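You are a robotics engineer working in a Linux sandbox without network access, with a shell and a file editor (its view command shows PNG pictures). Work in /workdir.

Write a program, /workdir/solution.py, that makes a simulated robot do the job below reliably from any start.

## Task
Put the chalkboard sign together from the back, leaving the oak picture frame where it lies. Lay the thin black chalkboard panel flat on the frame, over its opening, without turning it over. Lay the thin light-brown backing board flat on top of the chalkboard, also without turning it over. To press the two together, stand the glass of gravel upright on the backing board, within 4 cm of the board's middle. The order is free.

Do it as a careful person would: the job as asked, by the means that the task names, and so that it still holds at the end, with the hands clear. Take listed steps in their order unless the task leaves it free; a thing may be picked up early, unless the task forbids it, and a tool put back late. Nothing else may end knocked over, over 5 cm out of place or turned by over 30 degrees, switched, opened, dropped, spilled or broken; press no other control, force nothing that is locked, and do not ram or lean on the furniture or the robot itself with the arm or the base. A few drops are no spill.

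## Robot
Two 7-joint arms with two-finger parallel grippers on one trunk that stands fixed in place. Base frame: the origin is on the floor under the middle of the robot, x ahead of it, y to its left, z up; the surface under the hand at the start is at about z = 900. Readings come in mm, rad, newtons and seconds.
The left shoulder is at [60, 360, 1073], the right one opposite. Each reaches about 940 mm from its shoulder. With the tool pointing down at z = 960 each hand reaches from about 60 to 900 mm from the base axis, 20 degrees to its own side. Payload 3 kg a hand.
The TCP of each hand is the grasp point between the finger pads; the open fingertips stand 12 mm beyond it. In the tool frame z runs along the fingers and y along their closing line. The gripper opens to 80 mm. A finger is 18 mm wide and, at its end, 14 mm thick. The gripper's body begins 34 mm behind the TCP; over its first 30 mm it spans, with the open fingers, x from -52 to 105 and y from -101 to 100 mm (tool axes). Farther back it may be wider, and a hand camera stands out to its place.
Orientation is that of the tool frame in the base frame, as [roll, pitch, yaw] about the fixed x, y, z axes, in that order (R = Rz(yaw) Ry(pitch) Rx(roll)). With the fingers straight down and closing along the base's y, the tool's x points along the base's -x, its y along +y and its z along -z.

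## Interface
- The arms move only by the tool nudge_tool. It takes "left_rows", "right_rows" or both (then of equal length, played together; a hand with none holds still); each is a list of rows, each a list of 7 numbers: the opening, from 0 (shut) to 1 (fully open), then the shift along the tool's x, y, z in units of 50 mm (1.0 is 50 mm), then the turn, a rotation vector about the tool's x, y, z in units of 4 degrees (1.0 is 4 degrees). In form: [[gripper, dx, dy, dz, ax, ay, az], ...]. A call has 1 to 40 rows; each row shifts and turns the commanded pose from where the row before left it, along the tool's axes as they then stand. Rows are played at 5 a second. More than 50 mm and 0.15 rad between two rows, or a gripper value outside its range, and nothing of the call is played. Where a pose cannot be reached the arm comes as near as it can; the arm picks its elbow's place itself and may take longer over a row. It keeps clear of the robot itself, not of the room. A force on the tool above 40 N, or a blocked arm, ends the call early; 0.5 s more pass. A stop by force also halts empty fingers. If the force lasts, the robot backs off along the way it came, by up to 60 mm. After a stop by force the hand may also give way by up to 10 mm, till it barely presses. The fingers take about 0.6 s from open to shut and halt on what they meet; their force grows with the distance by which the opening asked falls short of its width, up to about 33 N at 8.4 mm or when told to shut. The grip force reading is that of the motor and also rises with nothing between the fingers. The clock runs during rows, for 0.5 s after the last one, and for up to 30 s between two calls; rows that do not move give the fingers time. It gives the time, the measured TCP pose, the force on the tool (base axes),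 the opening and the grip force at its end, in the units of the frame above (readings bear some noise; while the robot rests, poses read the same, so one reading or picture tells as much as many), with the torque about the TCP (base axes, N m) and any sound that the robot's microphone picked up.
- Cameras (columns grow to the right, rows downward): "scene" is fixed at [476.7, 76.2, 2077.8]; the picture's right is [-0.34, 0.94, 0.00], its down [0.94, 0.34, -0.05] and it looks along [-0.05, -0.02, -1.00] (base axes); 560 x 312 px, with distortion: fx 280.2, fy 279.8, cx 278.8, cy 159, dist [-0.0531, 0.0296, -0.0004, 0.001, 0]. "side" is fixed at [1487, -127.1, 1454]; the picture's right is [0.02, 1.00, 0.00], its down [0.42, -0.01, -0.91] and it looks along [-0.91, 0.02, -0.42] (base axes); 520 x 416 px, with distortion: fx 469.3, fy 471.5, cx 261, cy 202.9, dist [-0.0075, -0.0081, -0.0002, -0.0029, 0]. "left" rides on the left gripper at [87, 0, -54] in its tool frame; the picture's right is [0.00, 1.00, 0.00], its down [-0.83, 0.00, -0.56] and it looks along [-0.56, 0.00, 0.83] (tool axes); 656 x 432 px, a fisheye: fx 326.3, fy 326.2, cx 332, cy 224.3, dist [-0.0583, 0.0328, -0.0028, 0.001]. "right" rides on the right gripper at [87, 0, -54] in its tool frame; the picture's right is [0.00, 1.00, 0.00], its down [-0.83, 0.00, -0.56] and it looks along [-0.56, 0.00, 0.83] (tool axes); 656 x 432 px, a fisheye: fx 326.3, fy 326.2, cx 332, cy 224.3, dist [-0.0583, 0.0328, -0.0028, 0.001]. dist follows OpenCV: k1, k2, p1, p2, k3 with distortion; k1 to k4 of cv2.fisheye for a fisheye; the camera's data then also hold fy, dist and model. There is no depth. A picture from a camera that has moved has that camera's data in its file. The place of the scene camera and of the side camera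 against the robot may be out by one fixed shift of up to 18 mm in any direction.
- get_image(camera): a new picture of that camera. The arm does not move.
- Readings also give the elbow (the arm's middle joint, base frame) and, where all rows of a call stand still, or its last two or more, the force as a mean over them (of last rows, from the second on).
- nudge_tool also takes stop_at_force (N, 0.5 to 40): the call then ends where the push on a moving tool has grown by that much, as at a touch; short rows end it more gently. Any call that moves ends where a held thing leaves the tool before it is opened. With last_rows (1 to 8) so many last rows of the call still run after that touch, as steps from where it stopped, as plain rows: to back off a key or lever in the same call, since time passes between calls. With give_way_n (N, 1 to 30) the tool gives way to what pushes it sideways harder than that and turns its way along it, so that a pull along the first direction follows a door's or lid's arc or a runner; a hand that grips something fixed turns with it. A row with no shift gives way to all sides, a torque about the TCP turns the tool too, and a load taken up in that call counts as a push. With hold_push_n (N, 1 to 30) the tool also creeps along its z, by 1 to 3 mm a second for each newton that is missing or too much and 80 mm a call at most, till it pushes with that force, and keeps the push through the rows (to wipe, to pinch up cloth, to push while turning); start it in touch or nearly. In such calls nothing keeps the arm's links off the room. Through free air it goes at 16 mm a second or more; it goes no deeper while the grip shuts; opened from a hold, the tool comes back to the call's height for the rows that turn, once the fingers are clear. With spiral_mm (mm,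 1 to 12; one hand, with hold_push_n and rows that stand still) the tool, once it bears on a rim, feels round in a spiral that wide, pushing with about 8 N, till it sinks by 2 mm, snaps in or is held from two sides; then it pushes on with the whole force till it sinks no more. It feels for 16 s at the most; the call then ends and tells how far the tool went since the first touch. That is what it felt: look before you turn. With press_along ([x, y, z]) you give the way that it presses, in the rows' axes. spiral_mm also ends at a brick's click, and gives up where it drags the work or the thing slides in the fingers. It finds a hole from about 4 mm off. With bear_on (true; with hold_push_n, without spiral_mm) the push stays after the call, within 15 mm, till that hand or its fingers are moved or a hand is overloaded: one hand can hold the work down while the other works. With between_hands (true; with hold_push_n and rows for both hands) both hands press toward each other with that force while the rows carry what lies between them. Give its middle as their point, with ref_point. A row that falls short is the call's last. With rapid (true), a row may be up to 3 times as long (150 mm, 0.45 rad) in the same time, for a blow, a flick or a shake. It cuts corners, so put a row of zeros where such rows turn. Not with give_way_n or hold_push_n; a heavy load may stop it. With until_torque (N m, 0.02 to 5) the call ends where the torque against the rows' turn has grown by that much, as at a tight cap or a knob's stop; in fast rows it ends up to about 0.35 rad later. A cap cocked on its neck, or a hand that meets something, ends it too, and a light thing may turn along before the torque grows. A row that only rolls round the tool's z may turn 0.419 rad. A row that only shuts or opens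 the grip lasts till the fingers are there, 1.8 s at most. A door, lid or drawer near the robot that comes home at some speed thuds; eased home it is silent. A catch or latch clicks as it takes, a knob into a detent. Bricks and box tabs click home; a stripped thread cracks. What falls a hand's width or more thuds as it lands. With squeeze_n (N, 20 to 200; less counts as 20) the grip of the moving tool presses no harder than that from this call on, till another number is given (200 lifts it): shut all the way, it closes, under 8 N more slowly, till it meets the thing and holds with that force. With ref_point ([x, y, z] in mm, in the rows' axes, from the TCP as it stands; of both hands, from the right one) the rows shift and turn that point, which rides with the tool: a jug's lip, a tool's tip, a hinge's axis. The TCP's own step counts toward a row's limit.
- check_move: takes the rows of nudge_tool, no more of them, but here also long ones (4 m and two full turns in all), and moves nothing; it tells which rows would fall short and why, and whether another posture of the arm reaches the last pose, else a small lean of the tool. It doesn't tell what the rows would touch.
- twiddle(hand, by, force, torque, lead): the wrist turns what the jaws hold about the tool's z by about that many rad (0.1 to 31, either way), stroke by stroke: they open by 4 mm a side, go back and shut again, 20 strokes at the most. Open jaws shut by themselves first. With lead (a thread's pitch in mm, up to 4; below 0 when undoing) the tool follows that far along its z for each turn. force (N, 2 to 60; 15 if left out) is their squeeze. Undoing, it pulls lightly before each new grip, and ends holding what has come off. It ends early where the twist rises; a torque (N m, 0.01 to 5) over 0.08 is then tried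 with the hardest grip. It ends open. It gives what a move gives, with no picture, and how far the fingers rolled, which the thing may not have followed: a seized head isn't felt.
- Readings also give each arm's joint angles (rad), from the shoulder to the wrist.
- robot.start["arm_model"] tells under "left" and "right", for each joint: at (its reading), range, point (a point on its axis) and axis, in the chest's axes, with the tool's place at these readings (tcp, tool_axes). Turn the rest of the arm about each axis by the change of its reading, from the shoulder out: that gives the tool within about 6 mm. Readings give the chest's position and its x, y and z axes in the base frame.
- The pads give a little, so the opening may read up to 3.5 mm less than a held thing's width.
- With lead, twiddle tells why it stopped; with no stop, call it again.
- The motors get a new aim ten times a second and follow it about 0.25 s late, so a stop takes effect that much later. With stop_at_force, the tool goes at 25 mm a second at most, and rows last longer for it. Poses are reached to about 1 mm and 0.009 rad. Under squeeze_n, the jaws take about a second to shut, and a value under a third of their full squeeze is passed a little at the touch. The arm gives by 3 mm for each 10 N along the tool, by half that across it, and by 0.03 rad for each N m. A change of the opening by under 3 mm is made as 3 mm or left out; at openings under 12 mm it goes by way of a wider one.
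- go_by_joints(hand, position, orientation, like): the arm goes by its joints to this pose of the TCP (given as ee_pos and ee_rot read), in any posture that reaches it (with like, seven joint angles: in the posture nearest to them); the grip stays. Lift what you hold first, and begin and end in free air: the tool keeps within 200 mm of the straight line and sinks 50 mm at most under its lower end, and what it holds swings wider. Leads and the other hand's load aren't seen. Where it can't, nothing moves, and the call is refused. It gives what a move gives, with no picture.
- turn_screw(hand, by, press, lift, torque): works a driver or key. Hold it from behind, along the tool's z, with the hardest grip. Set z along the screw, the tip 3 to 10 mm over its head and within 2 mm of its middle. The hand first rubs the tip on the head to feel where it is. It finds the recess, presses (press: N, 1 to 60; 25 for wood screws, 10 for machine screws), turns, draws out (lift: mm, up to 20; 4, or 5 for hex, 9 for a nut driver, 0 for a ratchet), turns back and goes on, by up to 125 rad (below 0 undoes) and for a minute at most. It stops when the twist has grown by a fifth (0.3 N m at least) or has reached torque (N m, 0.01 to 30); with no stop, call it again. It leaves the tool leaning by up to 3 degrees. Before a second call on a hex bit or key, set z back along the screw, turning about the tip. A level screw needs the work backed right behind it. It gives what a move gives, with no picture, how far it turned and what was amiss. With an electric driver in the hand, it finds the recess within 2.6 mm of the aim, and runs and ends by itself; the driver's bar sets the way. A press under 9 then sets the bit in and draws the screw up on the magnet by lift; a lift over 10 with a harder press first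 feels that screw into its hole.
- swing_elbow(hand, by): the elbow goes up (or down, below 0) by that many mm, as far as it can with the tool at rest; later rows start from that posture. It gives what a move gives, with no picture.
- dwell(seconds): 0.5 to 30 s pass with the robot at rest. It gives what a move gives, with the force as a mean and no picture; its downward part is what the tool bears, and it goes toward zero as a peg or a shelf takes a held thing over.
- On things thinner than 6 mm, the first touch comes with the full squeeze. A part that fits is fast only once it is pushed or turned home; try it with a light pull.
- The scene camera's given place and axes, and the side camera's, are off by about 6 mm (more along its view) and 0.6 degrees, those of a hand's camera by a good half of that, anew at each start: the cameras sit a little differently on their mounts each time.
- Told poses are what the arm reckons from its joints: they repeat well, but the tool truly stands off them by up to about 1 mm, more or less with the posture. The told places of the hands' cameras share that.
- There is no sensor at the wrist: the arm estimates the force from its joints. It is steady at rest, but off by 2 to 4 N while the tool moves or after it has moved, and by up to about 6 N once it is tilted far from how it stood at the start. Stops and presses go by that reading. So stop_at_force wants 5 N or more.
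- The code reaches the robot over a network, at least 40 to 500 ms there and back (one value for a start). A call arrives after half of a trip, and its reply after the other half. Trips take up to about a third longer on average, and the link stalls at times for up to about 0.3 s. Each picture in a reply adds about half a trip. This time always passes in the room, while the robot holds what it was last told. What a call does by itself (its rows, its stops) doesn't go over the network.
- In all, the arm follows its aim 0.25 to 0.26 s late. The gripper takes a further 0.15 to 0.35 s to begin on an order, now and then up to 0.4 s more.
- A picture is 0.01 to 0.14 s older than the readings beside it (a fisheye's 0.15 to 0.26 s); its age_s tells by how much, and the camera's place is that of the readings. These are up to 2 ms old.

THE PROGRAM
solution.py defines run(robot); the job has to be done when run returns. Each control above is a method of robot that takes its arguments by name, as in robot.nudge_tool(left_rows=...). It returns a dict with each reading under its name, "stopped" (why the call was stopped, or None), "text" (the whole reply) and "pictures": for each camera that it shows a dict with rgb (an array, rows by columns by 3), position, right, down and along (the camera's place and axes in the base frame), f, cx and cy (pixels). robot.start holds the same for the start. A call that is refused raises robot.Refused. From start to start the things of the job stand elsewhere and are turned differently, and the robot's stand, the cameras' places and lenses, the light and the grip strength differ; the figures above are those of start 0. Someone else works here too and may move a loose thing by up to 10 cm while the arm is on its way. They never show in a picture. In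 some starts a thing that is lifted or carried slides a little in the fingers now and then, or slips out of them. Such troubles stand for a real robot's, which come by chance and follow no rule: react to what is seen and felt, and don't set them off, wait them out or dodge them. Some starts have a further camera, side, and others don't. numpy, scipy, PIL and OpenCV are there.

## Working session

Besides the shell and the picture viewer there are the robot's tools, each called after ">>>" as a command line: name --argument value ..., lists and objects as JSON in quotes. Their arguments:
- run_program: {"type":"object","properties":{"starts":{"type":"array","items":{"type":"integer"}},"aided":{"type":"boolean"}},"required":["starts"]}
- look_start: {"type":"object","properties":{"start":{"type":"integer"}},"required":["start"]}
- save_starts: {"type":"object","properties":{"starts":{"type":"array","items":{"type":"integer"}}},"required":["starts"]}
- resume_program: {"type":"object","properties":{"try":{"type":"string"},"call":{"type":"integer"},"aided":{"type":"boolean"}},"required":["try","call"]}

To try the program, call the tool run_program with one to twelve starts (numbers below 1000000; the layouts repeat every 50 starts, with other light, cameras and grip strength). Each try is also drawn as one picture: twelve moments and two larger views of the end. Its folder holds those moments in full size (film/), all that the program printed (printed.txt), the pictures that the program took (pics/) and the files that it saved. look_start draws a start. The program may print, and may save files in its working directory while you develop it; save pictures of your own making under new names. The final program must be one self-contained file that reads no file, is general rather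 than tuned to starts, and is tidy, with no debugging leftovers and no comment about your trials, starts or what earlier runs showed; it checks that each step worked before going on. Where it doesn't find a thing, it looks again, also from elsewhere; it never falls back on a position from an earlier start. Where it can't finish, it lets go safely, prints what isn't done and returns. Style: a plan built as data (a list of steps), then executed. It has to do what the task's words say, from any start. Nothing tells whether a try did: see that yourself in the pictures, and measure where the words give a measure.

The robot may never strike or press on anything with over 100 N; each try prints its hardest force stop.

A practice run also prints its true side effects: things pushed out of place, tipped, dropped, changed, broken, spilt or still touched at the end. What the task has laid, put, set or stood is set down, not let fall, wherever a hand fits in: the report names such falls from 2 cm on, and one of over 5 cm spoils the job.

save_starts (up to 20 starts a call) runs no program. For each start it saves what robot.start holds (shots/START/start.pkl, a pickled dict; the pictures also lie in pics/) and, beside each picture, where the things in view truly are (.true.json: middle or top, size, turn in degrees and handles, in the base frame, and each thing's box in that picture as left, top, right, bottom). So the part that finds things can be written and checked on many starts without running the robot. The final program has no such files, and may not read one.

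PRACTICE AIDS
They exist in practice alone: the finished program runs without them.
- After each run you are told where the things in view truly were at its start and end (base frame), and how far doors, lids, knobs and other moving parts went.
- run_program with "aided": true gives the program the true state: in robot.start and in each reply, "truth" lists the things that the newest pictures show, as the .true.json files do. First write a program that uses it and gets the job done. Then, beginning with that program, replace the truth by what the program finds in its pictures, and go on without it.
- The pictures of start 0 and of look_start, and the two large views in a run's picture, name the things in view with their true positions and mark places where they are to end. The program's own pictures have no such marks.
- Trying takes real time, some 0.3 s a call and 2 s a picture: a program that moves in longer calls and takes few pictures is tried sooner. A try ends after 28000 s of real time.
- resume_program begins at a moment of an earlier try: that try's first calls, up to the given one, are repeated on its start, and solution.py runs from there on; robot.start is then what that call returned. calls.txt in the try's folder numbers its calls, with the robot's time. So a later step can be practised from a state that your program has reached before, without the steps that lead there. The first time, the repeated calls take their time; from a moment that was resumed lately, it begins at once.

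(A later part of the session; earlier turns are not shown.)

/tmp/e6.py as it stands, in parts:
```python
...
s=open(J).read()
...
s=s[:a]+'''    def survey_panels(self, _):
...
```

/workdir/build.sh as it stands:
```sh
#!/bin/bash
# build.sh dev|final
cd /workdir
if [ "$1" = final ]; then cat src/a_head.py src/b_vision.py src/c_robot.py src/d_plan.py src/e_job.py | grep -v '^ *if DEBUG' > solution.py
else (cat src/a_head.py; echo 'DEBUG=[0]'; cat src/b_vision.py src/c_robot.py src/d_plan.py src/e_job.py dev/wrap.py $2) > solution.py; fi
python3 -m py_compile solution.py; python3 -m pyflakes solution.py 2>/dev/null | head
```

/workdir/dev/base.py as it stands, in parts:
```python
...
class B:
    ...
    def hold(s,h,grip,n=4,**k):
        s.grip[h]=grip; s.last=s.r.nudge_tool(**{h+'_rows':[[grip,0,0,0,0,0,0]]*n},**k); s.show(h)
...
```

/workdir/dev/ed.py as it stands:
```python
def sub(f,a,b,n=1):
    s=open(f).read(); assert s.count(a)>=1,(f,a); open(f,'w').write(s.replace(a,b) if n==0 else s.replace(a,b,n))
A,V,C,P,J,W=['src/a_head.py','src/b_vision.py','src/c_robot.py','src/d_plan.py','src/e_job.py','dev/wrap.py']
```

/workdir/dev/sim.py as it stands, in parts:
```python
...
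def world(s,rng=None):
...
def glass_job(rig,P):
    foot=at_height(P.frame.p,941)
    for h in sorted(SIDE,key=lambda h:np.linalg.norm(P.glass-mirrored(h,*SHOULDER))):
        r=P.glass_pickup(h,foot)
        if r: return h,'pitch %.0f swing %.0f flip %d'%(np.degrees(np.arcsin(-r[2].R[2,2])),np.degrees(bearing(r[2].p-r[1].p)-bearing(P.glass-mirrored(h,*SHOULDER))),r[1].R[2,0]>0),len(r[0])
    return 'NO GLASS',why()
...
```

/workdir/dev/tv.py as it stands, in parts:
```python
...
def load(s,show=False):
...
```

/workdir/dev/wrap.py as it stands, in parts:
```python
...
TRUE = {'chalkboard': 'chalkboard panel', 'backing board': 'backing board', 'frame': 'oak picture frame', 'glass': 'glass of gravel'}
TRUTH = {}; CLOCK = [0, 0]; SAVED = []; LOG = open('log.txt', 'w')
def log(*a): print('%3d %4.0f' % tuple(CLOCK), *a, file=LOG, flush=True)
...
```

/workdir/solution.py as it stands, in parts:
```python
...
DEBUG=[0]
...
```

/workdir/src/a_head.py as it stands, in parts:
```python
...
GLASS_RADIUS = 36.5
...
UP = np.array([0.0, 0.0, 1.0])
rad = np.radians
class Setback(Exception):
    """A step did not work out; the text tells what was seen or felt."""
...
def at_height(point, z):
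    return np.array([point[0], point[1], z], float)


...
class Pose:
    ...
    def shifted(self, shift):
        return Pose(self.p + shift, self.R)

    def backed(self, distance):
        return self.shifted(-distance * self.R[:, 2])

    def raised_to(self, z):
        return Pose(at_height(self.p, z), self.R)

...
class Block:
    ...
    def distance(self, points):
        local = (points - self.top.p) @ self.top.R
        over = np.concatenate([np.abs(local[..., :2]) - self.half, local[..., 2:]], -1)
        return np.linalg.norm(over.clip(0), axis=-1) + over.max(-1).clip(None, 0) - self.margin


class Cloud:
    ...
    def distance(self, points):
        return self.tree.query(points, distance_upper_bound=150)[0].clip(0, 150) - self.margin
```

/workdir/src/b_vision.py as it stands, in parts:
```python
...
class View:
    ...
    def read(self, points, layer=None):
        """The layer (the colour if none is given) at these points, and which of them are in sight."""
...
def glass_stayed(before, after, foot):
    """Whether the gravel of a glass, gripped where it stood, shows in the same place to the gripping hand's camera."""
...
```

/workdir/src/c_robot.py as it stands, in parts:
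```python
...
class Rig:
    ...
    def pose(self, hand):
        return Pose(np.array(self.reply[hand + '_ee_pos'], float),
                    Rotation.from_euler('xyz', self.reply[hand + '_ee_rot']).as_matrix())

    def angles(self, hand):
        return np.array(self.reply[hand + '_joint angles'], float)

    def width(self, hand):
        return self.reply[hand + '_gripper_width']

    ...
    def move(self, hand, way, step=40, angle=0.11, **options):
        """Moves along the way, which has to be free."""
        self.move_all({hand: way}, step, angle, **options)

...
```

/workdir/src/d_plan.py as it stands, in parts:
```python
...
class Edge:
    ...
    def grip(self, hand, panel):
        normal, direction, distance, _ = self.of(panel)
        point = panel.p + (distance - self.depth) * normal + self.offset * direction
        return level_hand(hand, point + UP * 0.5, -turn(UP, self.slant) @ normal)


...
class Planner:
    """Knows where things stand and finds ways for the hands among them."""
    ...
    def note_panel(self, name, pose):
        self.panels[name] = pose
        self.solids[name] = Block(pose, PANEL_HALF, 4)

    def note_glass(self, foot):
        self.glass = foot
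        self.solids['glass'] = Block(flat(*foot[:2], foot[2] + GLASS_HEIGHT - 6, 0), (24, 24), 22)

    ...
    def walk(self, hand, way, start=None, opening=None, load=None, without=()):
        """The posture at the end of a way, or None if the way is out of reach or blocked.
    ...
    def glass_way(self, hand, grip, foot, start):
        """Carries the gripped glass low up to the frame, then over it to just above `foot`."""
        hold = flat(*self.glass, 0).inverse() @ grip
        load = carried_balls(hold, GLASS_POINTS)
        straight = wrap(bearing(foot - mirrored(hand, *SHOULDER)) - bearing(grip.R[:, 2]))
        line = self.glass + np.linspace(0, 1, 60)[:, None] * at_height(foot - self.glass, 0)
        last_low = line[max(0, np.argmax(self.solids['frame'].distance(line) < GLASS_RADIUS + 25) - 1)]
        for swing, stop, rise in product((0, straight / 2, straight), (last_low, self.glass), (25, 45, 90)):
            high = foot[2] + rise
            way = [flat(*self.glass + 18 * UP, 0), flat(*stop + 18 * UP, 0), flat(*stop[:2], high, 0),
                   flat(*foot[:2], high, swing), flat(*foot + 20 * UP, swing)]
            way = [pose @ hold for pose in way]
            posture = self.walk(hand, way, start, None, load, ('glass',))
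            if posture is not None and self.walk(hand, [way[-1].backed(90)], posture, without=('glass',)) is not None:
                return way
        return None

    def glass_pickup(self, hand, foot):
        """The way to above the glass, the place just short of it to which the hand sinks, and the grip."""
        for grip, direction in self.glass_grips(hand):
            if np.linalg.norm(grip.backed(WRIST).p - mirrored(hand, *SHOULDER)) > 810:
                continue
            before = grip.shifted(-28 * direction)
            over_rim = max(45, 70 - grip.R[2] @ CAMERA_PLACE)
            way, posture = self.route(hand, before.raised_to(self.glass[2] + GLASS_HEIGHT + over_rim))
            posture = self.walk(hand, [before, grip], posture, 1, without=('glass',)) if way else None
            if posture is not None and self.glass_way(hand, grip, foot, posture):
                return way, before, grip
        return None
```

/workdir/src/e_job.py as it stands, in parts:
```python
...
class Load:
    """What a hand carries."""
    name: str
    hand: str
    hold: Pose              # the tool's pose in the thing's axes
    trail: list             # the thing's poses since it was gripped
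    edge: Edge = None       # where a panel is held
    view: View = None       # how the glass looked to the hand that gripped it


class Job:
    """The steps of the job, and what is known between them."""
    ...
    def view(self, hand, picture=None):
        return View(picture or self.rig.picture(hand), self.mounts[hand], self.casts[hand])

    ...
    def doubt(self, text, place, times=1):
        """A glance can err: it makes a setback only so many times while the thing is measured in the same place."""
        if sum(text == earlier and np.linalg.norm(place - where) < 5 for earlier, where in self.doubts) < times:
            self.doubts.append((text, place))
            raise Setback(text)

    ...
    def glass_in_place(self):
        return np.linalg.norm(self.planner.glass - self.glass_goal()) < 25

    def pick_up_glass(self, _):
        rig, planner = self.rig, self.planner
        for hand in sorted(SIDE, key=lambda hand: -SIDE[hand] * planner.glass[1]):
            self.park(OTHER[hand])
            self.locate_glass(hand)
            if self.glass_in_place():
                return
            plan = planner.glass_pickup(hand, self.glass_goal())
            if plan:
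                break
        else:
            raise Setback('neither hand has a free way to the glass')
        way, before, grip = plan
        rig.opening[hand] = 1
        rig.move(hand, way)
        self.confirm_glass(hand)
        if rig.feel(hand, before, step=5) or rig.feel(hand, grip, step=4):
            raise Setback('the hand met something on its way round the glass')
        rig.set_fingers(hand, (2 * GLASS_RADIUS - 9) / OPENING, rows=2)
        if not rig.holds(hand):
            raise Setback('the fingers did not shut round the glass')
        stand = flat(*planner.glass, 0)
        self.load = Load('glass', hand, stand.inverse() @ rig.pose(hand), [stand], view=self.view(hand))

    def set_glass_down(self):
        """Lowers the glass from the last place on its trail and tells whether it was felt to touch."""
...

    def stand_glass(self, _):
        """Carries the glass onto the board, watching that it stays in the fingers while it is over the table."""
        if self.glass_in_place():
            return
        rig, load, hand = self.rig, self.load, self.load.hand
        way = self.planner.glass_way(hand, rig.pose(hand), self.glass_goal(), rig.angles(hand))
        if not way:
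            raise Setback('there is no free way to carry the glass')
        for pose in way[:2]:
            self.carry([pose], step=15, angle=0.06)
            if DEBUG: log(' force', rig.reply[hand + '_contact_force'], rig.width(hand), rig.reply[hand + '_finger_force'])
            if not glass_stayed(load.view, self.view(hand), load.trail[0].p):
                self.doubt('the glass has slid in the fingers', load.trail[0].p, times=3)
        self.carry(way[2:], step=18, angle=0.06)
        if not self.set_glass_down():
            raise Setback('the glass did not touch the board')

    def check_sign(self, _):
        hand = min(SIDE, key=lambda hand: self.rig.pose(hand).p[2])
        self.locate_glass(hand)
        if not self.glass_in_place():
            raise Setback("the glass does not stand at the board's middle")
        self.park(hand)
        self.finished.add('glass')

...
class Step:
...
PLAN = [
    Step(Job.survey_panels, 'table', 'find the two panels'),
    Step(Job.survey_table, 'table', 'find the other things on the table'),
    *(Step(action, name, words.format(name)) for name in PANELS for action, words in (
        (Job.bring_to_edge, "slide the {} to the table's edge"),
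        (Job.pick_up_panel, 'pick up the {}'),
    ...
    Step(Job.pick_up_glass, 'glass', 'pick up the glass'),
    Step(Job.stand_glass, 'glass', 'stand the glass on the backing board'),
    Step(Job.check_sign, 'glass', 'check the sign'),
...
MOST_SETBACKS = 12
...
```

```bash
cd /workdir; sed -n '7,$p' runs/028_start171/log.txt | cut -c1-220; grep -h "PITCH\|force\|rim" runs/028_start{121,221,271,321}/log.txt | cut -c1-150 | head -50;  grep -h stayed runs/028_start{121,221,271,321}/log.txt | awk '{print $4}' | tr '\n' ' '
```

```text
 26   38 pick up the glass
 30   45  glass left [908.5  19.5 900. ] 0.74 0.23 err [ 0.5 -2.5] 5.0 | z 950.0 tilt 0
 33   49  rim (array([ 7. , -1.5]), 0.24)
 39   61 stand the glass on the backing board
 39   61 SETBACK there is no free way to carry the glass [ 0.4  1.3  0.   0.5 -0.1  0.8  0. ] [-0.   0.2  0.1  1.1  0.1  2.3  0.1] {'reach': 18}
 45   74 pick up the glass
 48   78  glass left [908.  19. 900.] 0.64 0.21 err [ 0. -2.] 5.0 | z 950.0 tilt 0
 51   81  rim (array([ 7.5, -2. ]), 0.27)
 57   93 stand the glass on the backing board
 57   93 SETBACK there is no free way to carry the glass [ 0.4  1.3  0.1  0.4 -0.1  0.8  0. ] [-0.   0.2  0.1  1.1  0.1  2.3  0.1] {'reach': 18}
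 63  105 pick up the glass
 66  109  glass left [908.5  18.5 900. ] 0.70 0.22 err [ 0.5 -1.5] 5.0 | z 950.0 tilt 0
 69  113  rim (array([ 6.5, -2. ]), 0.26)
 75  126 stand the glass on the backing board
 75  126 PITCH 45.309097323026485 [902.2  21.  986. ] [907.0, 20.0, 950.0]
 76  128  force [0.9, 0.0, -6.0] 73.7 30.5
 78  129  stayed (0.96, array([0., 0.])) [907.0, 20.0, 969.0]
 79  131   stopped: stopped in row 6 (left hand): the held thing left the tool; the commanded pose is now the measured one [ 827.8   29.1 1004.6] [0.1, -0.5, -1.4]
 79  131 SETBACK a move was stopped: stopped in row 6 (left hand): the held thing left the tool; the commanded pose is now the measured one {'reach': 1}
 80  133  holds False 63.8 0.1
 83  140 cpu 5
 33   50  rim (array([1. , 0.5]), 0.42)
 39   64 PITCH 54.877583849957965 [903.3  22.5 984.4] [908.0, 22.0, 950.0]
 40   65  force [2.9, 1.7, -5.9] 73.8 22.0
 43   71  force [3.1, 1.3, -3.5] 73.6 22.0
 66  116  rim (array([0., 1.]), 0.43)
 72  129 PITCH 44.79199034492143 [904.5  23.5 987.4] [910.0, 22.0, 950.0]
 73  131  force [2.7, 0.3, -4.1] 73.6 21.9
 76  136  force [3.4, 0.8, -5.4] 73.6 21.2
 99  182  rim (array([0.5, 0.5]), 0.42)
105  195 PITCH 45.0219163355378 [906.   24.7 987.8] [911.0, 23.0, 950.0]
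106  197  force [2.2, 1.5, -4.2] 73.0 22.0
109  202  force [1.5, 0.5, -4.3] 72.8 21.6
 33   44  rim (array([1.5, 0. ]), 0.32)
 39   55 PITCH 54.874680183023024 [904.1  23.3 985.5] [908.0, 22.0, 950.0]
 40   56  force [-0.6, 1.1, -6.9] 73.8 30.9
 43   61  force [0.8, -0.1, -5.8] 73.8 30.9
 66  104  rim (array([2., 0.]), 0.29)
 72  117 PITCH 45.02156698281985 [903.3  22.6 986.5] [908.0, 21.0, 950.0]
 73  119  force [0.3, -0.2, -5.9] 73.8 30.6
 76  123  force [1.1, 0.7, -5.9] 73.8 30.8
 99  164  rim (array([1.5, 0. ]), 0.38)
105  176 PITCH 44.90611316078145 [904.1  22.8 987.2] [909.0, 21.0, 950.0]
106  178  force [0.4, 0.0, -5.7] 73.8 30.4
109  182  force [0.5, 0.7, -6.5] 73.8 30.6
 33   45  rim (array([2. , 0.5]), 0.59)
 39   57 PITCH 55.10676608483304 [903.6  23.4 984.6] [908.0, 22.0, 950.0]
 40   58  force [2.2, 1.1, -3.2] 73.7 39.3
 43   63  force [1.9, 0.7, -2.2] 73.7 39.0
 66  106  rim (array([2.5, 0.5]), 0.65)
 72  118 PITCH 44.79303005093133 [907.1  24.1 987. ] [914.0, 22.0, 950.0]
 73  119  force [1.1, -0.1, -3.7] 72.5 38.7
 76  124  force [0.9, -0.4, -3.5] 72.5 38.3
 99  165  rim (array([1.5, 0.5]), 0.64)
105  178 PITCH 44.6201128148911 [907.8  23.8 987.7] [914.0, 22.0, 950.0]
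106  179  force [2.3, 1.0, -3.2] 72.5 38.0
109  184  force [1.8, 1.5, -3.1] 72.5 38.7
 33   46  rim (array([ 7. , -3.5]), 0.25)
 39   59 PITCH 44.90732835628321 [904.4  25.4 986.4] [908.0, 23.0, 950.0]
 40   61  force [1.4, 0.9, -8.0] 73.8 38.4
 43   66  force [2.3, 2.1, -6.7] 73.8 38.4
 66  108  rim (array([ 2. , -1.5]), 0.24)
 72  121 PITCH 44.79361997416898 [905.4  25.7 988.3] [908.0, 23.0, 950.0]
 73  123  force [1.5, 1.5, -8.3] 74.0 38.4
 76  129  force [2.2, 2.1, -5.9] 74.0 38.5
 99  170  rim (array([ 6.5, -4. ]), 0.24)
105  183 PITCH 45.07973806502776 [905.2  26.4 987.9] [909.0, 24.0, 950.0]
106  184  force [1.1, 1.1, -7.6] 74.0 38.4
109  189  force [1.9, 1.9, -7.8] 74.0 38.4
(0.95, (0.87, (0.87, (0.86, (0.93, (0.85, (0.6, (0.46, (0.94, (0.69, (0.67, (0.58, (0.95, (0.88, (0.86, (0.84, (0.92, (0.87, (0.87, (0.86, (0.93, (0.87, (0.87, (0.86, (0.97, (0.88, (0.29, (0.29, (0.97, (0.88, (0.87, (0.86, (0.97, (0.89, (0.89, (0.88, (0.97, (0.89, (0.89, (0.89, (0.97, (0.89, (0.89, (0.89, (0.97, (0.89, (0.89, (0.89, 
```

```bash
cd /workdir; for r in runs/015_start65 runs/021_start116; do echo == $r; grep -B6 -A6 "left the tool" $r/log.txt | cut -c1-200 | head -24; done; grep -A8 " 72 " runs/028_start121/log.txt | cut -c1-120 | head -40; grep stayed runs/028_start221/log.txt | tail -4;  grep stayed runs/028_start121/log.txt
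```

```text
== runs/015_start65
153  281  panel [578.5  53.9] 86.7 err [-0.5 -0.1] -0.3 | z 940.0 tilt 0
154  283  seated ('seat', array([-0.1, -0.9]), -0.21) err [-0.3  0.8] -0.1 | z 940.0 tilt 0
154  283 pick up the glass
157  287  glass left [888.  109.5 900. ] [0.7200000286102295, 0.27000001072883606] err [-1.  -0.5] -9.0 | z 950.0 tilt 0
160  291  rim (array([1., 2.]), 0.56)
163  299 stand the glass on the backing board
166  303   stopped: stopped in row 3 (left hand): the held thing left the tool; the commanded pose is now the measured one [ 848.5  104.2 1042.4] [-1.7, -1.7, 0.3]
166  303 SETBACK a move was stopped: stopped in row 3 (left hand): the held thing left the tool; the commanded pose is now the measured one {}
171  325 pick up the glass
174  329  glass left [1082.  -603.5  900. ] [0.2800000011920929, 0.23000000417232513] err [ 339.  -760.5] -17.0 | z 1234.0 tilt 18
175  332 SETBACK the glass was not found {'reach': 50}
175  332 pick up the glass
175  332 SETBACK the glass was not found {'reach': 40}
175  332 pick up the glass
== runs/021_start116
178  311  panel [533.1 -23.1] -73.6 err [-0.9 -0.1] 0.4 | z 940.0 tilt 0
179  314  seated ('seat', array([-0.4, -0.6]), 0.11) err [-0.5  0.4] 0.3 | z 940.0 tilt 0
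179  314 pick up the glass
182  317  glass left [876.5   7.5 900. ] 0.79 0.17 err [-0.5  0.5] -84.0 | z 950.0 tilt 0
185  321  rim (array([ 3. , -0.5]), 0.41)
188  330 stand the glass on the backing board
190  332   stopped: stopped in row 4 (left hand): the held thing left the tool; the commanded pose is now the measured one [ 801.6    4.2 1003.9] [-1.9, 0.9, 0.1]
190  332 SETBACK a move was stopped: stopped in row 4 (left hand): the held thing left the tool; the commanded pose is now the measured one {}
191  334  holds False 0.0 29.1
194  342 pick up the glass
197  345  CHANGED ('changed', 'glass', array([845.5,  -9.5, 900. ]))
197  345  glass left [845.5  -9.5 900. ] 0.75 0.15 err [-0.5  0.5] 63.0 | z 950.0 tilt 0
200  348  rim (array([ 2.5, -1. ]), 0.41)
203  357 stand the glass on the backing board
 45   72  stayed (0.87, array([0., 0.])) [694.0, 46.0, 967.0]
 49   82  stayed (0.87, array([0., 0.])) [696.0, 47.0, 968.0]
 53   91  stayed (0.86, array([0., 0.])) [696.0, 45.0, 970.0]
 54   95 SETBACK enough {}
 60  108 pick up the glass
 63  112  glass left [910.5  20.5 900. ] 0.74 0.26 err [ 1.5 -2.5] 3.0 | z 950.0 tilt 0
 66  116  rim (array([0., 1.]), 0.43)
 72  129 stand the glass on the backing board
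 72  129 PITCH 44.79199034492143 [904.5  23.5 987.4] [910.0, 22.0, 950.0]
 73  131  force [2.7, 0.3, -4.1] 73.6 21.9
 75  132  stayed (0.93, array([0., 0.])) [910.0, 23.0, 968.0]
 76  136  force [3.4, 0.8, -5.4] 73.6 21.2
 78  138  stayed (0.85, array([0., 0.])) [696.0, 46.0, 968.0]
 82  147  stayed (0.6, array([-0.5, -0.5])) [697.0, 46.0, 967.0]
 86  156  stayed (0.46, array([-1. , -0.5])) [697.0, 45.0, 967.0]
 87  160 SETBACK enough {}
 93  173 pick up the glass
108  179  stayed (0.93, array([0., 0.])) [909.0, 20.0, 968.0]
111  184  stayed (0.87, array([0., 0.])) [696.0, 46.0, 968.0]
115  192  stayed (0.87, array([0., 0.])) [695.0, 45.0, 967.0]
119  200  stayed (0.86, array([0., 0.])) [696.0, 45.0, 968.0]
 42   66  stayed (0.95, array([0., 0.])) [908.0, 21.0, 969.0]
 45   72  stayed (0.87, array([0., 0.])) [694.0, 46.0, 967.0]
 49   82  stayed (0.87, array([0., 0.])) [696.0, 47.0, 968.0]
 53   91  stayed (0.86, array([0., 0.])) [696.0, 45.0, 970.0]
 75  132  stayed (0.93, array([0., 0.])) [910.0, 23.0, 968.0]
 78  138  stayed (0.85, array([0., 0.])) [696.0, 46.0, 968.0]
 82  147  stayed (0.6, array([-0.5, -0.5])) [697.0, 46.0, 967.0]
 86  156  stayed (0.46, array([-1. , -0.5])) [697.0, 45.0, 967.0]
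108  198  stayed (0.94, array([0., 0.])) [910.0, 22.0, 968.0]
111  204  stayed (0.69, array([0., 0.])) [697.0, 47.0, 965.0]
115  213  stayed (0.67, array([0., 0.])) [696.0, 48.0, 969.0]
119  222  stayed (0.58, array([0., 0.])) [697.0, 47.0, 968.0]
```

```bash
cd /workdir; cat > dev/force3.py <<'EOF'

PLAN[2:10] = []
_carry = Job.carry; MOST_SETBACKS = 2
def carry(self, way, step=25, angle=0.07):
    hand, rig = self.load.hand, self.rig
    if self.setbacks == 0:
        g = rig.pose(hand); d = np.array([-170., 20, 0])
        rig.move(hand, [g.shifted(d)], step=8); self.load.trail.append(self.load.trail[0].shifted(d))
        raise Setback('slid')
    if len(self.load.trail) == 1:
        log('PITCH', np.degrees(np.arcsin(-rig.pose(hand).R[2, 2])), rig.pose(hand).p, TRUTH[TRUE['glass']]['centre'])
        _carry(self, way, step, angle)
        for k in range(3):
            for d in ((0, -130, 0), (0, 0, 0)):
                _carry(self, [way[0].shifted(d)], 15, 0.06)
                glass_stayed(self.load.view, self.view(hand), self.load.trail[0].p)
        raise Setback('enough')
Job.carry = carry
_gw = Planner.glass_way
def gw(s, hand, grip, foot, start): return _gw(s, hand, grip, foot, start) or ([grip.shifted(UP*18)] if np.abs(start - s.rig.angles(hand)).max() < 1e-6 else None)
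Planner.glass_way = gw
EOF
./build.sh dev dev/force3.py
```

```text
(no output)
```

>>> run_program --starts '[171,116]' --aided true

```text
start 171: the program ran to its end; ended at 186 s after 120 calls; force stops 0; side effects: none; picture: runs/029_start171/film.png
truly, at the start (base frame, mm): chalkboard panel middle [353.0, 486.0, 901.0], turned 179.0 degrees; oak picture frame middle [425.0, 75.0, 921.0], turned 88.0 degrees; backing board middle [370.0, -350.0, 901.0], turned -180.0 degrees; glass of gravel middle [908.0, 22.0, 950.0], turned -5.0 degrees; cordless glue gun middle [693.0, 343.0, 1025.0], turned -14.0 degrees; glue gun trigger middle [671.0, 348.0, 1038.0], slid to -0.0 (shut 0.0, open 14.0); cotton rag middle [567.0, -422.0, 907.0], its own corners [[523.0, -335.0, 907.0], [532.0, -538.0, 909.0], [644.0, -510.0, 901.0], [593.0, -308.0, 901.0]], 44% lying open; battery pack middle [646.0, 354.0, 923.0], turned -14.0 degrees; lettering sheet middle [755.0, -412.0, 900.0], its own corners [[619.0, -299.0, 900.0], [612.0, -515.0, 900.0], [891.0, -524.0, 900.0], [898.0, -309.0, 900.0]], 100% lying open; staple gun lever middle [882.0, -296.0, 911.0], turned to -0.0 degrees (shut 0.0, open 25.0); chalk marker middle [589.0, -620.0, 908.0], turned 2.0 degrees; staple gun middle [954.0, -288.0, 911.0], turned -90.0 degrees
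truly, at the end (base frame, mm): chalkboard panel middle [353.0, 486.0, 901.0], turned 179.0 degrees; oak picture frame middle [425.0, 75.0, 921.0], turned 88.0 degrees; backing board middle [370.0, -350.0, 901.0], turned -180.0 degrees; glass of gravel middle [741.0, 40.0, 950.0], turned -2.0 degrees; cordless glue gun middle [693.0, 343.0, 1025.0], turned -14.0 degrees; glue gun trigger middle [671.0, 348.0, 1038.0], slid to -0.0 (shut 0.0, open 14.0); battery pack middle [646.0, 354.0, 923.0], turned -14.0 degrees
truly, parts that move: glue gun trigger slides from 0 (shut) to 14 (open) mm: -0 at the start, -0 to -0 on the way, -0 at the end; staple gun lever turns from 0 (shut) to 25 (open) degrees: -0 at the start, -0 to -0 on the way, -0 at the end; glue gun switch slides from 0 (shut) to 11 (open) mm: 11 at the start, 11 to 11 on the way, 11 at the end
Could not stand the glass on the backing board: slid
Could not stand the glass on the backing board: enough
Could not stand the glass on the backing board: enough
Not done: pick up the glass; stand the glass on the backing board; check the sign

start 116: the program ran to its end; ended at 108 s after 67 calls; force stops 0; side effects: none; picture: runs/029_start116/film.png
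truly, at the start (base frame, mm): chalkboard panel middle [505.0, 422.0, 901.0], turned -179.0 degrees; oak picture frame middle [534.0, -22.0, 921.0], turned -73.0 degrees; backing board middle [470.0, -400.0, 901.0], turned -180.0 degrees; glass of gravel middle [877.0, 7.0, 950.0], turned -96.0 degrees; glue gun switch middle [754.0, 329.0, 1088.0], slid to 11.0 (shut 0.0, open 11.0); cordless glue gun middle [793.0, 293.0, 1025.0], turned -14.0 degrees; glue gun trigger middle [771.0, 298.0, 1038.0], slid to -0.0 (shut 0.0, open 14.0); battery pack middle [746.0, 304.0, 923.0], turned -14.0 degrees; cotton rag middle [667.0, -472.0, 907.0], its own corners [[623.0, -385.0, 907.0], [632.0, -588.0, 909.0], [744.0, -560.0, 901.0], [693.0, -358.0, 901.0]], 44% lying open
truly, at the end (base frame, mm): chalkboard panel middle [505.0, 422.0, 901.0], turned -179.0 degrees; oak picture frame middle [511.0, -29.0, 921.0], turned -74.0 degrees; backing board middle [470.0, -400.0, 901.0], turned -180.0 degrees; glass of gravel middle [754.0, 11.0, 950.0], turned -90.0 degrees; glue gun switch middle [754.0, 329.0, 1088.0], slid to 11.0 (shut 0.0, open 11.0); cordless glue gun middle [793.0, 293.0, 1025.0], turned -14.0 degrees; glue gun trigger middle [771.0, 298.0, 1038.0], slid to -0.0 (shut 0.0, open 14.0)
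truly, parts that move: glue gun switch slides from 0 (shut) to 11 (open) mm: 11 at the start, 11 to 11 on the way, 11 at the end; glue gun trigger slides from 0 (shut) to 14 (open) mm: -0 at the start, -0 to -0 on the way, -0 at the end; staple gun lever turns from 0 (shut) to 25 (open) degrees: -0 at the start, -0 to -0 on the way, -0 at the end
Could not stand the glass on the backing board: slid
Could not pick up the glass: the hand met something on its way round the glass
Could not pick up the glass: the hand met something on its way round the glass
Not done: pick up the glass; stand the glass on the backing board; check the sign
```

```bash
cd /workdir; for r in runs/029*; do sed -n '7,$p' $r/log.txt | cut -c1-160; done
```

```text
 26   36 pick up the glass
 30   42  glass left [877.    7.5 900. ] 0.75 0.18 err [0.  0.5] -84.0 | z 950.0 tilt 0
 33   46  rim (array([ 3. , -0.5]), 0.34)
 39   59 stand the glass on the backing board
 40   64 SETBACK slid {}
 46   75 pick up the glass
 49   78  CHANGED ('changed', 'glass', array([753.5,  12. , 900. ]))
 49   78  glass left [753.5  12.  900. ] 0.70 0.23 err [-0.5  1. ] -90.0 | z 950.0 tilt 0
 52   81  rim (array([ 3. , -0.5]), 0.4)
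 53   83 SETBACK the hand met something on its way round the glass [ 0.4  0.6  0.1  1.4 -0.   1.   0. ] [0.  0.2 0.  1.1 0.1 2.3 0.1] {}
 56   90 pick up the glass
 59   93  glass left [754.  12. 900.] 0.75 0.17 err [0. 1.] -90.0 | z 950.0 tilt 0
 62   96  rim (array([ 2.5, -0.5]), 0.42)
 64  102 SETBACK the hand met something on its way round the glass [ 0.4  0.7  0.1  1.4 -0.1  0.9  0. ] [0.  0.2 0.  1.1 0.1 2.3 0.1] {'reach': 15}
 67  108 cpu 4
 26   38 pick up the glass
 30   45  glass left [908.5  19.5 900. ] 0.71 0.22 err [ 0.5 -2.5] 5.0 | z 950.0 tilt 0
 33   48  rim (array([ 6.5, -1.5]), 0.24)
 39   60 stand the glass on the backing board
 40   66 SETBACK slid {}
 46   76 pick up the glass
 49   80  glass left [737.5  40.  900. ] 0.63 0.20 err [-0.5 -1. ] 5.0 | z 950.0 tilt 0
 52   85  rim (array([ 2.5, -0.5]), 0.36)
 58   96 stand the glass on the backing board
 58   96 PITCH 79.57177328686267 [736.8  40.6 977.8] [738.0, 41.0, 950.0]
 62  101  stayed (0.95, array([0., 0.])) [738.0, -89.0, 967.0]
 65  104  stayed (0.98, array([0., 0.])) [739.0, 41.0, 968.0]
 68  108  stayed (0.95, array([0., 0.])) [738.0, -89.0, 968.0]
 71  112  stayed (0.97, array([0., 0.])) [739.0, 41.0, 968.0]
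 74  116  stayed (0.95, array([0., 0.])) [738.0, -89.0, 969.0]
 77  120  stayed (0.97, array([0., 0.])) [738.0, 42.0, 968.0]
 77  120 SETBACK enough {}
 83  132 pick up the glass
 86  135  glass left [738.5  39.5 900. ] 0.54 0.23 err [-0.5 -1.5] 5.0 | z 950.0 tilt 0
 89  139  rim (array([ 2.5, -0.5]), 0.34)
 95  150 stand the glass on the backing board
 95  150 PITCH 80.08741431320809 [738.   40.3 977.8] [740.0, 41.0, 950.0]
 99  155  stayed (0.94, array([0., 0.])) [741.0, -89.0, 969.0]
102  159  stayed (0.97, array([0., 0.])) [739.0, 41.0, 967.0]
105  162  stayed (0.41, array([-0.5,  1. ])) [742.0, -90.0, 968.0]
108  166  stayed (0.41, array([0., 1.])) [741.0, 40.0, 968.0]
111  170  stayed (0.41, array([-0.5,  1. ])) [742.0, -90.0, 967.0]
114  174  stayed (0.4, array([0., 1.])) [741.0, 40.0, 968.0]
114  174 SETBACK enough {}
120  186 cpu 4
```

```bash
cd /workdir; cat dev/sim.py; cat dev/g1.py; cat dev/lv.py | head -40; ls shots | tr '\n' ' '
```

```text
"""Offline planner check: a stand-in rig that follows ways with the arm model."""
import pickle,sys,time,collections
sys.path.insert(0,'.'); from summ2 import truth
DEBUG=[0]; exec(''.join(open(f'src/{n}.py').read() for n in('a_head','b_vision','c_robot','d_plan')))
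np.set_printoptions(precision=0,suppress=True,linewidth=200)
class Fake(Rig):
    def __init__(s,st):
        class R: start=st
        Rig.__init__(s,R); s.q={h:s.arms[h].home.copy() for h in SIDE}
    def angles(s,h): return s.q[h]
    def pose(s,h): return s.arms[h].forward(s.q[h])[0]
    def go(s,h,way):
        r=s.arms[h].follow(s.q[h],steps_between(s.pose(h),way,30,0.14)); assert r,'reach'; s.q[h]=r[-1]
def why():
    c=collections.Counter(x.split()[0] for x in DEBUG[1:] if isinstance(x,str)); del DEBUG[1:]; return dict(c)
def world(s,rng=None):
    T=truth(s); st=pickle.load(open(f'shots/{s}/start.pkl','rb')); rig=Fake(st); P=Planner(rig)
    rag=T['cotton rag']['centre']; xe=round((rag[0]-307)/10)*10; y0=round((rag[1]+472)/10)*10
    f=lambda n,z:flat(*T[n]['centre'][:2],z,rad(T[n]['yaw']))
    P.note_table(xe); P.note_frame(f('oak picture frame',921)); P.note_glass(at_height(T['glass of gravel']['centre'],900))
    g=flat(xe+433,y0+293,0,rad(-14))
    pts=[(x,y,z) for x in range(-115,110,10) for y in (-25,0,25) for z in range(1050,1117,11)]+[(x,y,z) for x in range(-105,10,10) for y in (-40,-20,0,20,40) for z in (912,930,945)]+[(x,y,z) for x in range(-80,-20,10) for y in (-20,0,20) for z in range(950,1050,12)]
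    P.solids['glue gun']=Cloud(g.place(pts),22)
    cl=[(xe+240+48*np.cos(a),y0-695+48*np.sin(a),910) for a in np.arange(0,6.3,.2)]+[(xe+x,y0-751+y,910) for x in range(60,140,8) for y in (-20,0,10)]+[(xe+x+22*np.cos(a),y0+724+22*np.sin(a),910) for x in (155,258) for a in np.arange(0,6.3,.4)]+[(xe+265,y0-y,910) for y in range(385,590,10)]
    P.solids['clutter']=Cloud(np.vstack([np.array(cl),np.array(cl)+(0,0,18)]),12)
    panels={'chalkboard':f('chalkboard panel',902),'backing board':f('backing board',902)}
    for n,p in panels.items(): P.note_panel(n,p)
    for h in SIDE: rig.go(h,[rig.pose(h).raised_to(1260),eye(mirrored(h,470,300,1420),mirrored(h,470,260,900))])
    return rig,P,panels
from itertools import islice
def panel_job(rig,P,h,name,panel,rng):
    o=OTHER[h]; rig.go(o,[eye(mirrored(o,450,80,1400),mirrored(o,450,-200,900))]); log=[]
    for it in range(7):
        why(); es=P.edges_to_take(h,name,panel)
        if not es: return log+['NO LAY',why()]
        for e in es:
            why(); way=P.pickup(h,name,panel,e)
            if way: break
        rest=resting_pose(h,P.frame,e,name)
        if way:
            g=e.grip(h,panel); rig.go(h,way[0]+[g]+way[1]); rig.q[h]=rig.arms[h].with_elbow_raised(rig.q[h]); cw=P.carry_way(h,name,panel.inverse()@g,e,rig.q[h],1); rig.go(h,cw)
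            log.append(f'pick s{e.offset*SIDE[h]}/{np.degrees(e.slant)*SIDE[h]:.0f}/D{e.depth:.0f} in{min((p@g.inverse()@panel).p[0] for p in cw)-P.edge:.0f}z{cw[1].p[2]:.0f}'); P.note_panel(name,rest)
            pr=cw[-1].shifted(-UP*HOVER); rig.go(h,[pr,*release_way(pr,rest,e)]); rig.go(o,[eye(mirrored(o,470,300,1420),mirrored(o,470,260,900))])
            for dy,z in ((60,1390),(60,1330),(120,1330)):
                way,_=P.route(h,eye(np.array([min(rest.p[0],500),rest.p[1]+SIDE[h]*dy,z]),rest.p))
                if way: break
            if not way: return log+['NO LOOK',why()]
            rig.go(h,way); way,_=P.route(h,Pose(at_height(rest.p,975),pointing(0,np.pi/2)))
            if not way: return log+['NO SEAT',why()]
            rig.go(h,way); way,_=P.route(h,eye(mirrored(h,470,300,1420),mirrored(h,470,260,900))); rig.go(h,way); return log
        w=why(); M=SlideMap(P,h,name,panel,es); t=P.turning(h,name,panel,es,M)
        if t:
            way,pe,slide=t
            rig.go(h,way+[pe.grip(h,p) for p in [panel]+slide]+[pe.grip(h,slide[-1]).backed(50)]); log.append(f'turn {np.degrees(wrap(slide[-1].yaw-panel.yaw)):.0f} {slide[-1].p[:2]}'); panel=slide[-1]
        else:
            way,_=P.route(h,eye(np.array([np.clip(panel.p[0],420,520),panel.p[1]-SIDE[h]*50,1380]),panel.p))
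            if not way: return log+['NO PANEL LOOK0',why(),rig.pose(h).p,np.degrees(bearing(rig.pose(h).R[:,2])),np.degrees(rig.q[h]),np.degrees(rig.arms[h].low),np.degrees(rig.arms[h].high)]
            rig.go(h,way)
            w=why(); d=P.dragging(name,panel,M)
            if d is None: return log+['NO DRAG',why()]
            r=P.rubbing(h,panel,d,1)
            if not r: return log+['NO DRAG ROUTE',why()]
            sh=at_height(r[1].p-r[0][-1].p,0); tw=wrap(d.yaw-panel.yaw)
            rig.go(h,r[0]+[r[0][-1].raised_to(917),r[1]])
            panel=panel.turned(panel.p,UP,tw*rng.uniform(.3,1.1)).shifted(sh*rng.uniform(.87,.96)); log.append(f'drag {sh[:2]} {np.degrees(tw):.0f}')
            way,_=P.route(h,eye(np.array([np.clip(panel.p[0],420,520),panel.p[1]-SIDE[h]*50,1380]),panel.p))
            if not way: return log+['NO PANEL LOOK',why()]
            rig.go(h,way)
        P.note_panel(name,panel)
    return log+['LOOP',w]
def glass_job(rig,P):
    foot=at_height(P.frame.p,941)
    for h in sorted(SIDE,key=lambda h:np.linalg.norm(P.glass-mirrored(h,*SHOULDER))):
        r=P.glass_pickup(h,foot)
        if r: return h,'pitch %.0f swing %.0f flip %d'%(np.degrees(np.arcsin(-r[2].R[2,2])),np.degrees(bearing(r[2].p-r[1].p)-bearing(P.glass-mirrored(h,*SHOULDER))),r[1].R[2,0]>0),len(r[0])
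    return 'NO GLASS',why()
if __name__=='__main__':
  for s in map(int,sys.argv[1:]):
    rig,P,panels=world(s); t0=time.time(); rng=np.random.default_rng(s)
    a=panel_job(rig,P,'left','chalkboard',panels['chalkboard'],rng); 
    rig.q['left']=rig.arms['left'].posture_for(eye(mirrored('left',470,300,1420),mirrored('left',470,260,900)))
    b=panel_job(rig,P,'right','backing board',panels['backing board'],rng); t1=time.time()
    for h in SIDE: rig.q[h]=rig.arms[h].posture_for(eye(mirrored(h,470,300,1420),mirrored(h,470,260,900)))
    why(); g=glass_job(rig,P)
    print(s,*a,'||',*b,'||',*g,'%.0f %.0f'%(t1-t0,time.time()-t1),flush=True)
import sys; a=sys.argv[1:]; sys.argv=sys.argv[:1]
exec(open('dev/sim.py').read())
import glob,re
for run in a:
    s=int(run.split('start')[1])%50
    rig,P,panels=world(s); true=P.solids['glue gun'].tree.data
    D=pickle.load(open(run+'/views.pkl','rb')); _,gun,cl=[d for d in D if d[0]=='solids'][-1]
    P.solids['glue gun']=Cloud(gun,18); P.solids['clutter']=Cloud(cl,10)
    for n in panels: P.note_panel(n,P.frame.raised_to(941))
    t=time.time(); why(); print(run,len(gun),gun.min(0),gun.max(0),'true',true.min(0),true.max(0),glass_job(rig,P),'%.0f'%(time.time()-t))
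    im=np.full((500,900,3),255,'u1'); c=true.mean(0)
    for pts,col in((gun,(0,0,255)),(true,(0,160,0))):
        for p in pts:
            cv2.circle(im,(int(p[1]-c[1]+250),int(p[0]-c[0]+250)),2 if col[2] else 1,col,-1); cv2.circle(im,(int(p[1]-c[1]+700),int(1300-p[2])),2 if col[2] else 1,col,-1)
    cv2.circle(im,(int(P.glass[1]-c[1]+250),int(P.glass[0]-c[0]+250)),37,(255,0,0),1); cv2.imwrite('/tmp/a.png',im)
import pickle,sys,time,glob
DEBUG=[0]; exec(open('src/a_head.py').read()+open('src/b_vision.py').read())
np.set_printoptions(precision=1,suppress=True,linewidth=200)
def views(run):
    D=pickle.load(open(glob.glob(f'runs/{run}*/views.pkl')[0] if '/' not in run else run+'/views.pkl','rb'))
    return {d[0]:(d[1],View(d[2],Pose(*d[3]),d[4]),d[5]) for d in D if d[0]!='solids'}
def tpose(T,n,z): t=T[n]; return flat(*t['centre'][:2],z,rad(t['yaw']))
def rect(v,pose,half=(200,240),step=.6):
    g=pose.place(ground((-half[0],half[0]),(-half[1],half[1]),0,step)); a,ok=v.read(g,v.picture['rgb']); return a[...,::-1].copy()
def sup(): return ''.join(str(min(9,int(x*10))) for x in DEBUG[-1][0])+' %4.1f'%DEBUG[-1][1][3]
0 1 10 11 12 13 14 15 16 17 18 19 2 20 21 22 23 24 25 26 27 28 29 3 4 5 6 7 8 9 
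```

```bash
cd /workdir; cat > dev/g2.py <<'EOF'
import sys; a=sys.argv[1:]; sys.argv=sys.argv[:1]
exec(open('dev/sim.py').read())
for s in map(int,a):
    rig,P,panels=world(s)
    for n in panels: P.note_panel(n,P.frame.raised_to(941))
    foot=at_height(P.frame.p,941); g0=P.glass.copy(); r=glass_job(rig,P)
    line = P.glass + np.linspace(0, 1, 60)[:, None] * at_height(foot - P.glass, 0)
    ll = line[max(0, np.argmax(P.solids['frame'].distance(line) < GLASS_RADIUS + 25) - 1)]
    P.note_glass(ll); print(s,P.edge,g0[:2],r,ll[:2],glass_job(rig,P),flush=True)
EOF
nproc; (for k in 0 1 2; do python3 dev/g2.py $(seq $((k*10)) $((k*10+9))) > /tmp/g$k.txt & done; wait); cat /tmp/g[012].txt
```

```text
2
0 360 [818.  54.] ('left', 'pitch 80 swing 0 flip 0', 1) [759.  43.] ('left', 'pitch 80 swing 0 flip 0', 1)
1 310 [907. -74.] ('right', 'pitch 55 swing -0 flip 0', 1) [683. -48.] ('right', 'pitch 80 swing 0 flip 0', 1)
2 360 [880. 205.] ('left', 'pitch 55 swing 65 flip 0', 1) [755. 150.] ('left', 'pitch 80 swing -0 flip 0', 1)
3 360 [861.  16.] ('left', 'pitch 65 swing -0 flip 0', 1) [760.  11.] ('left', 'pitch 80 swing 0 flip 0', 1)
4 260 [721.  81.] ('left', 'pitch 80 swing 0 flip 0', 1) [637.  60.] ('left', 'pitch 80 swing -0 flip 0', 1)
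5 260 [ 785. -124.] ('right', 'pitch 80 swing -0 flip 0', 1) [624. -63.] ('right', 'pitch 80 swing 0 flip 0', 1)
6 260 [ 622. -273.] ('right', 'pitch 80 swing 0 flip 0', 1) [ 615. -264.] ('right', 'pitch 80 swing 0 flip 0', 1)
7 410 [ 920. -217.] ('right', 'pitch 65 swing -0 flip 0', 1) [ 793. -146.] ('right', 'pitch 80 swing 0 flip 0', 1)
8 310 [736. 134.] ('left', 'pitch 80 swing 0 flip 0', 2) [677. 105.] ('left', 'pitch 80 swing -0 flip 0', 1)
9 360 [865. -12.] ('right', 'pitch 65 swing -0 flip 0', 1) [757.  -8.] ('right', 'pitch 80 swing -0 flip 0', 1)
10 310 [857.  17.] ('left', 'pitch 65 swing 0 flip 0', 1) [710.  10.] ('left', 'pitch 80 swing 0 flip 0', 1)
11 310 [903. -19.] ('right', 'pitch 55 swing 0 flip 0', 1) [709. -10.] ('right', 'pitch 80 swing -0 flip 0', 1)
12 310 [ 727. -105.] ('right', 'pitch 80 swing 0 flip 0', 1) [706. -96.] ('right', 'pitch 80 swing 0 flip 0', 1)
13 310 [929. -68.] ('right', 'pitch 45 swing 0 flip 0', 1) [694. -33.] ('right', 'pitch 80 swing -0 flip 0', 1)
14 260 [859. -31.] ('right', 'pitch 65 swing 0 flip 0', 1) [655. -40.] ('right', 'pitch 80 swing -0 flip 0', 1)
15 310 [889. 110.] ('left', 'pitch 65 swing -0 flip 0', 1) [852. 103.] ('left', 'pitch 65 swing 0 flip 0', 1)
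16 360 [877.   7.] ('left', 'pitch 55 swing 0 flip 0', 1) [807.   1.] ('left', 'pitch 65 swing -0 flip 0', 1)
17 360 [ 872. -177.] ('right', 'pitch 80 swing -0 flip 0', 1) [ 756. -134.] ('right', 'pitch 80 swing 0 flip 0', 1)
18 260 [743.  56.] ('left', 'pitch 80 swing -0 flip 0', 1) [658.  41.] ('left', 'pitch 80 swing -0 flip 0', 1)
19 360 [ 822. -300.] ('right', 'pitch 80 swing -0 flip 0', 1) [ 758. -245.] ('right', 'pitch 80 swing -0 flip 0', 1)
20 310 [ 924. -164.] ('right', 'pitch 65 swing 0 flip 0', 1) [ 894. -147.] ('right', 'pitch 65 swing -0 flip 0', 1)
21 260 [908.  22.] ('left', 'pitch 55 swing -0 flip 0', 1) [695.  45.] ('left', 'pitch 80 swing -0 flip 0', 1)
22 310 [762. 106.] ('left', 'pitch 80 swing -0 flip 0', 1) [709.  86.] ('left', 'pitch 80 swing -0 flip 0', 1)
23 260 [ 591. -330.] ('right', 'pitch 80 swing -0 flip 0', 1) [ 555. -276.] ('right', 'pitch 80 swing 0 flip 0', 1)
24 260 [847. -91.] ('right', 'pitch 80 swing -0 flip 0', 1) [656. -72.] ('right', 'pitch 80 swing -0 flip 0', 1)
25 410 [832.   9.] ('left', 'pitch 65 swing 0 flip 0', 1) [806.   8.] ('left', 'pitch 80 swing -0 flip 0', 1)
26 260 [902. -33.] ('right', 'pitch 55 swing 0 flip 0', 1) [859. -25.] ('right', 'pitch 65 swing 0 flip 0', 1)
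27 260 [888.  60.] ('left', 'pitch 65 swing 0 flip 0', 1) [655.  55.] ('left', 'pitch 80 swing 0 flip 0', 1)
28 310 [ 789. -276.] ('right', 'pitch 80 swing -0 flip 0', 1) [ 705. -201.] ('right', 'pitch 80 swing 0 flip 0', 1)
29 310 [ 899. -178.] ('right', 'pitch 65 swing 0 flip 0', 1) [ 867. -158.] ('right', 'pitch 65 swing -0 flip 0', 1)
```

```bash
cd /workdir; python3 - <<'EOF'
exec(open('dev/ed.py').read())
sub(P,'''        """Carries the gripped glass low up to the frame, then over it to just above `foot`."""''',
'''        """The gripped glass's poses: lifted, low beside the frame, then over it to just above `foot`."""''')
sub(P,'''            way = [pose @ hold for pose in way]
            posture = self.walk(hand, way, start, None, load, ('glass',))
            if posture is not None and self.walk(hand, [way[-1].backed(90)], posture, without=('glass',)) is not None:
                return way''','''            posture = self.walk(hand, [pose @ hold for pose in way], start, None, load, ('glass',))
            leaving = (way[-1] @ hold).backed(90)
            if posture is not None and self.walk(hand, [leaving], posture, without=('glass',)) is not None:
                return way''')
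sub(P,'''        """The way to above the glass, the place just short of it to which the hand sinks, and the grip."""''',
'''        """The way to above the glass, the place short of it to which the hand sinks, the grip and the glass's way."""''')
sub(P,'''            if posture is not None and self.glass_way(hand, grip, foot, posture):
                return way, before, grip''','''            onward = posture is not None and self.glass_way(hand, grip, foot, posture)
            if onward:
                return way, before, grip, onward''')
sub(J,'''    view: View = None       # how the glass looked to the hand that gripped it
''','''    view: View = None       # how the glass looked to the hand that gripped it
    way: list = None        # the poses through which the glass is to go
''')
sub(J,"        way, before, grip = plan\n","        way, before, grip, onward = plan\n")
sub(J,"[stand], view=self.view(hand))","[stand], view=self.view(hand), way=onward)")
a=open(J).read(); i=a.index("    def stand_glass"); j=a.index("    def check_sign")
a=a[:i]+'''    def bring_glass_to_frame(self, name):
        """Carries the glass low over the table, watching that it stays in the fingers.

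        A slanted hand, as a far glass needs it, holds little more than the rim: it takes a new grip by the frame.
        """
        while not self.glass_in_place():
            load, stand = self.load, self.planner.glass
            for pose in load.way[:2]:
                self.carry([pose @ load.hold], step=12, angle=0.06)
                if DEBUG: log(' force', self.rig.reply[load.hand + '_contact_force'], self.rig.width(load.hand), round(np.degrees(np.arcsin(-load.hold.R[2, 2]))))
                if not glass_stayed(load.view, self.view(load.hand), stand):
                    self.doubt('the glass has slid in the fingers', stand, times=3)
            if -load.hold.R[2, 2] > np.sin(rad(70)) or np.linalg.norm(load.way[1].p - load.way[0].p) < 40:
                return
            self.set_glass_down()
            self.pick_up_glass(name)

    def stand_glass(self, _):
        if self.glass_in_place():
            return
        self.carry([pose @ self.load.hold for pose in self.load.way[2:]], step=18, angle=0.06)
        if not self.set_glass_down():
            raise Setback('the glass did not touch the board')

'''+a[j:]
open(J,'w').write(a)
sub(J,'''    Step(Job.stand_glass,''','''    Step(Job.bring_glass_to_frame, 'glass', 'bring the glass to the frame'),
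    Step(Job.stand_glass,''')
EOF
./build.sh dev; awk 'length>120 && !/if DEBUG/' src/*.py
```

```text
(no output)
```

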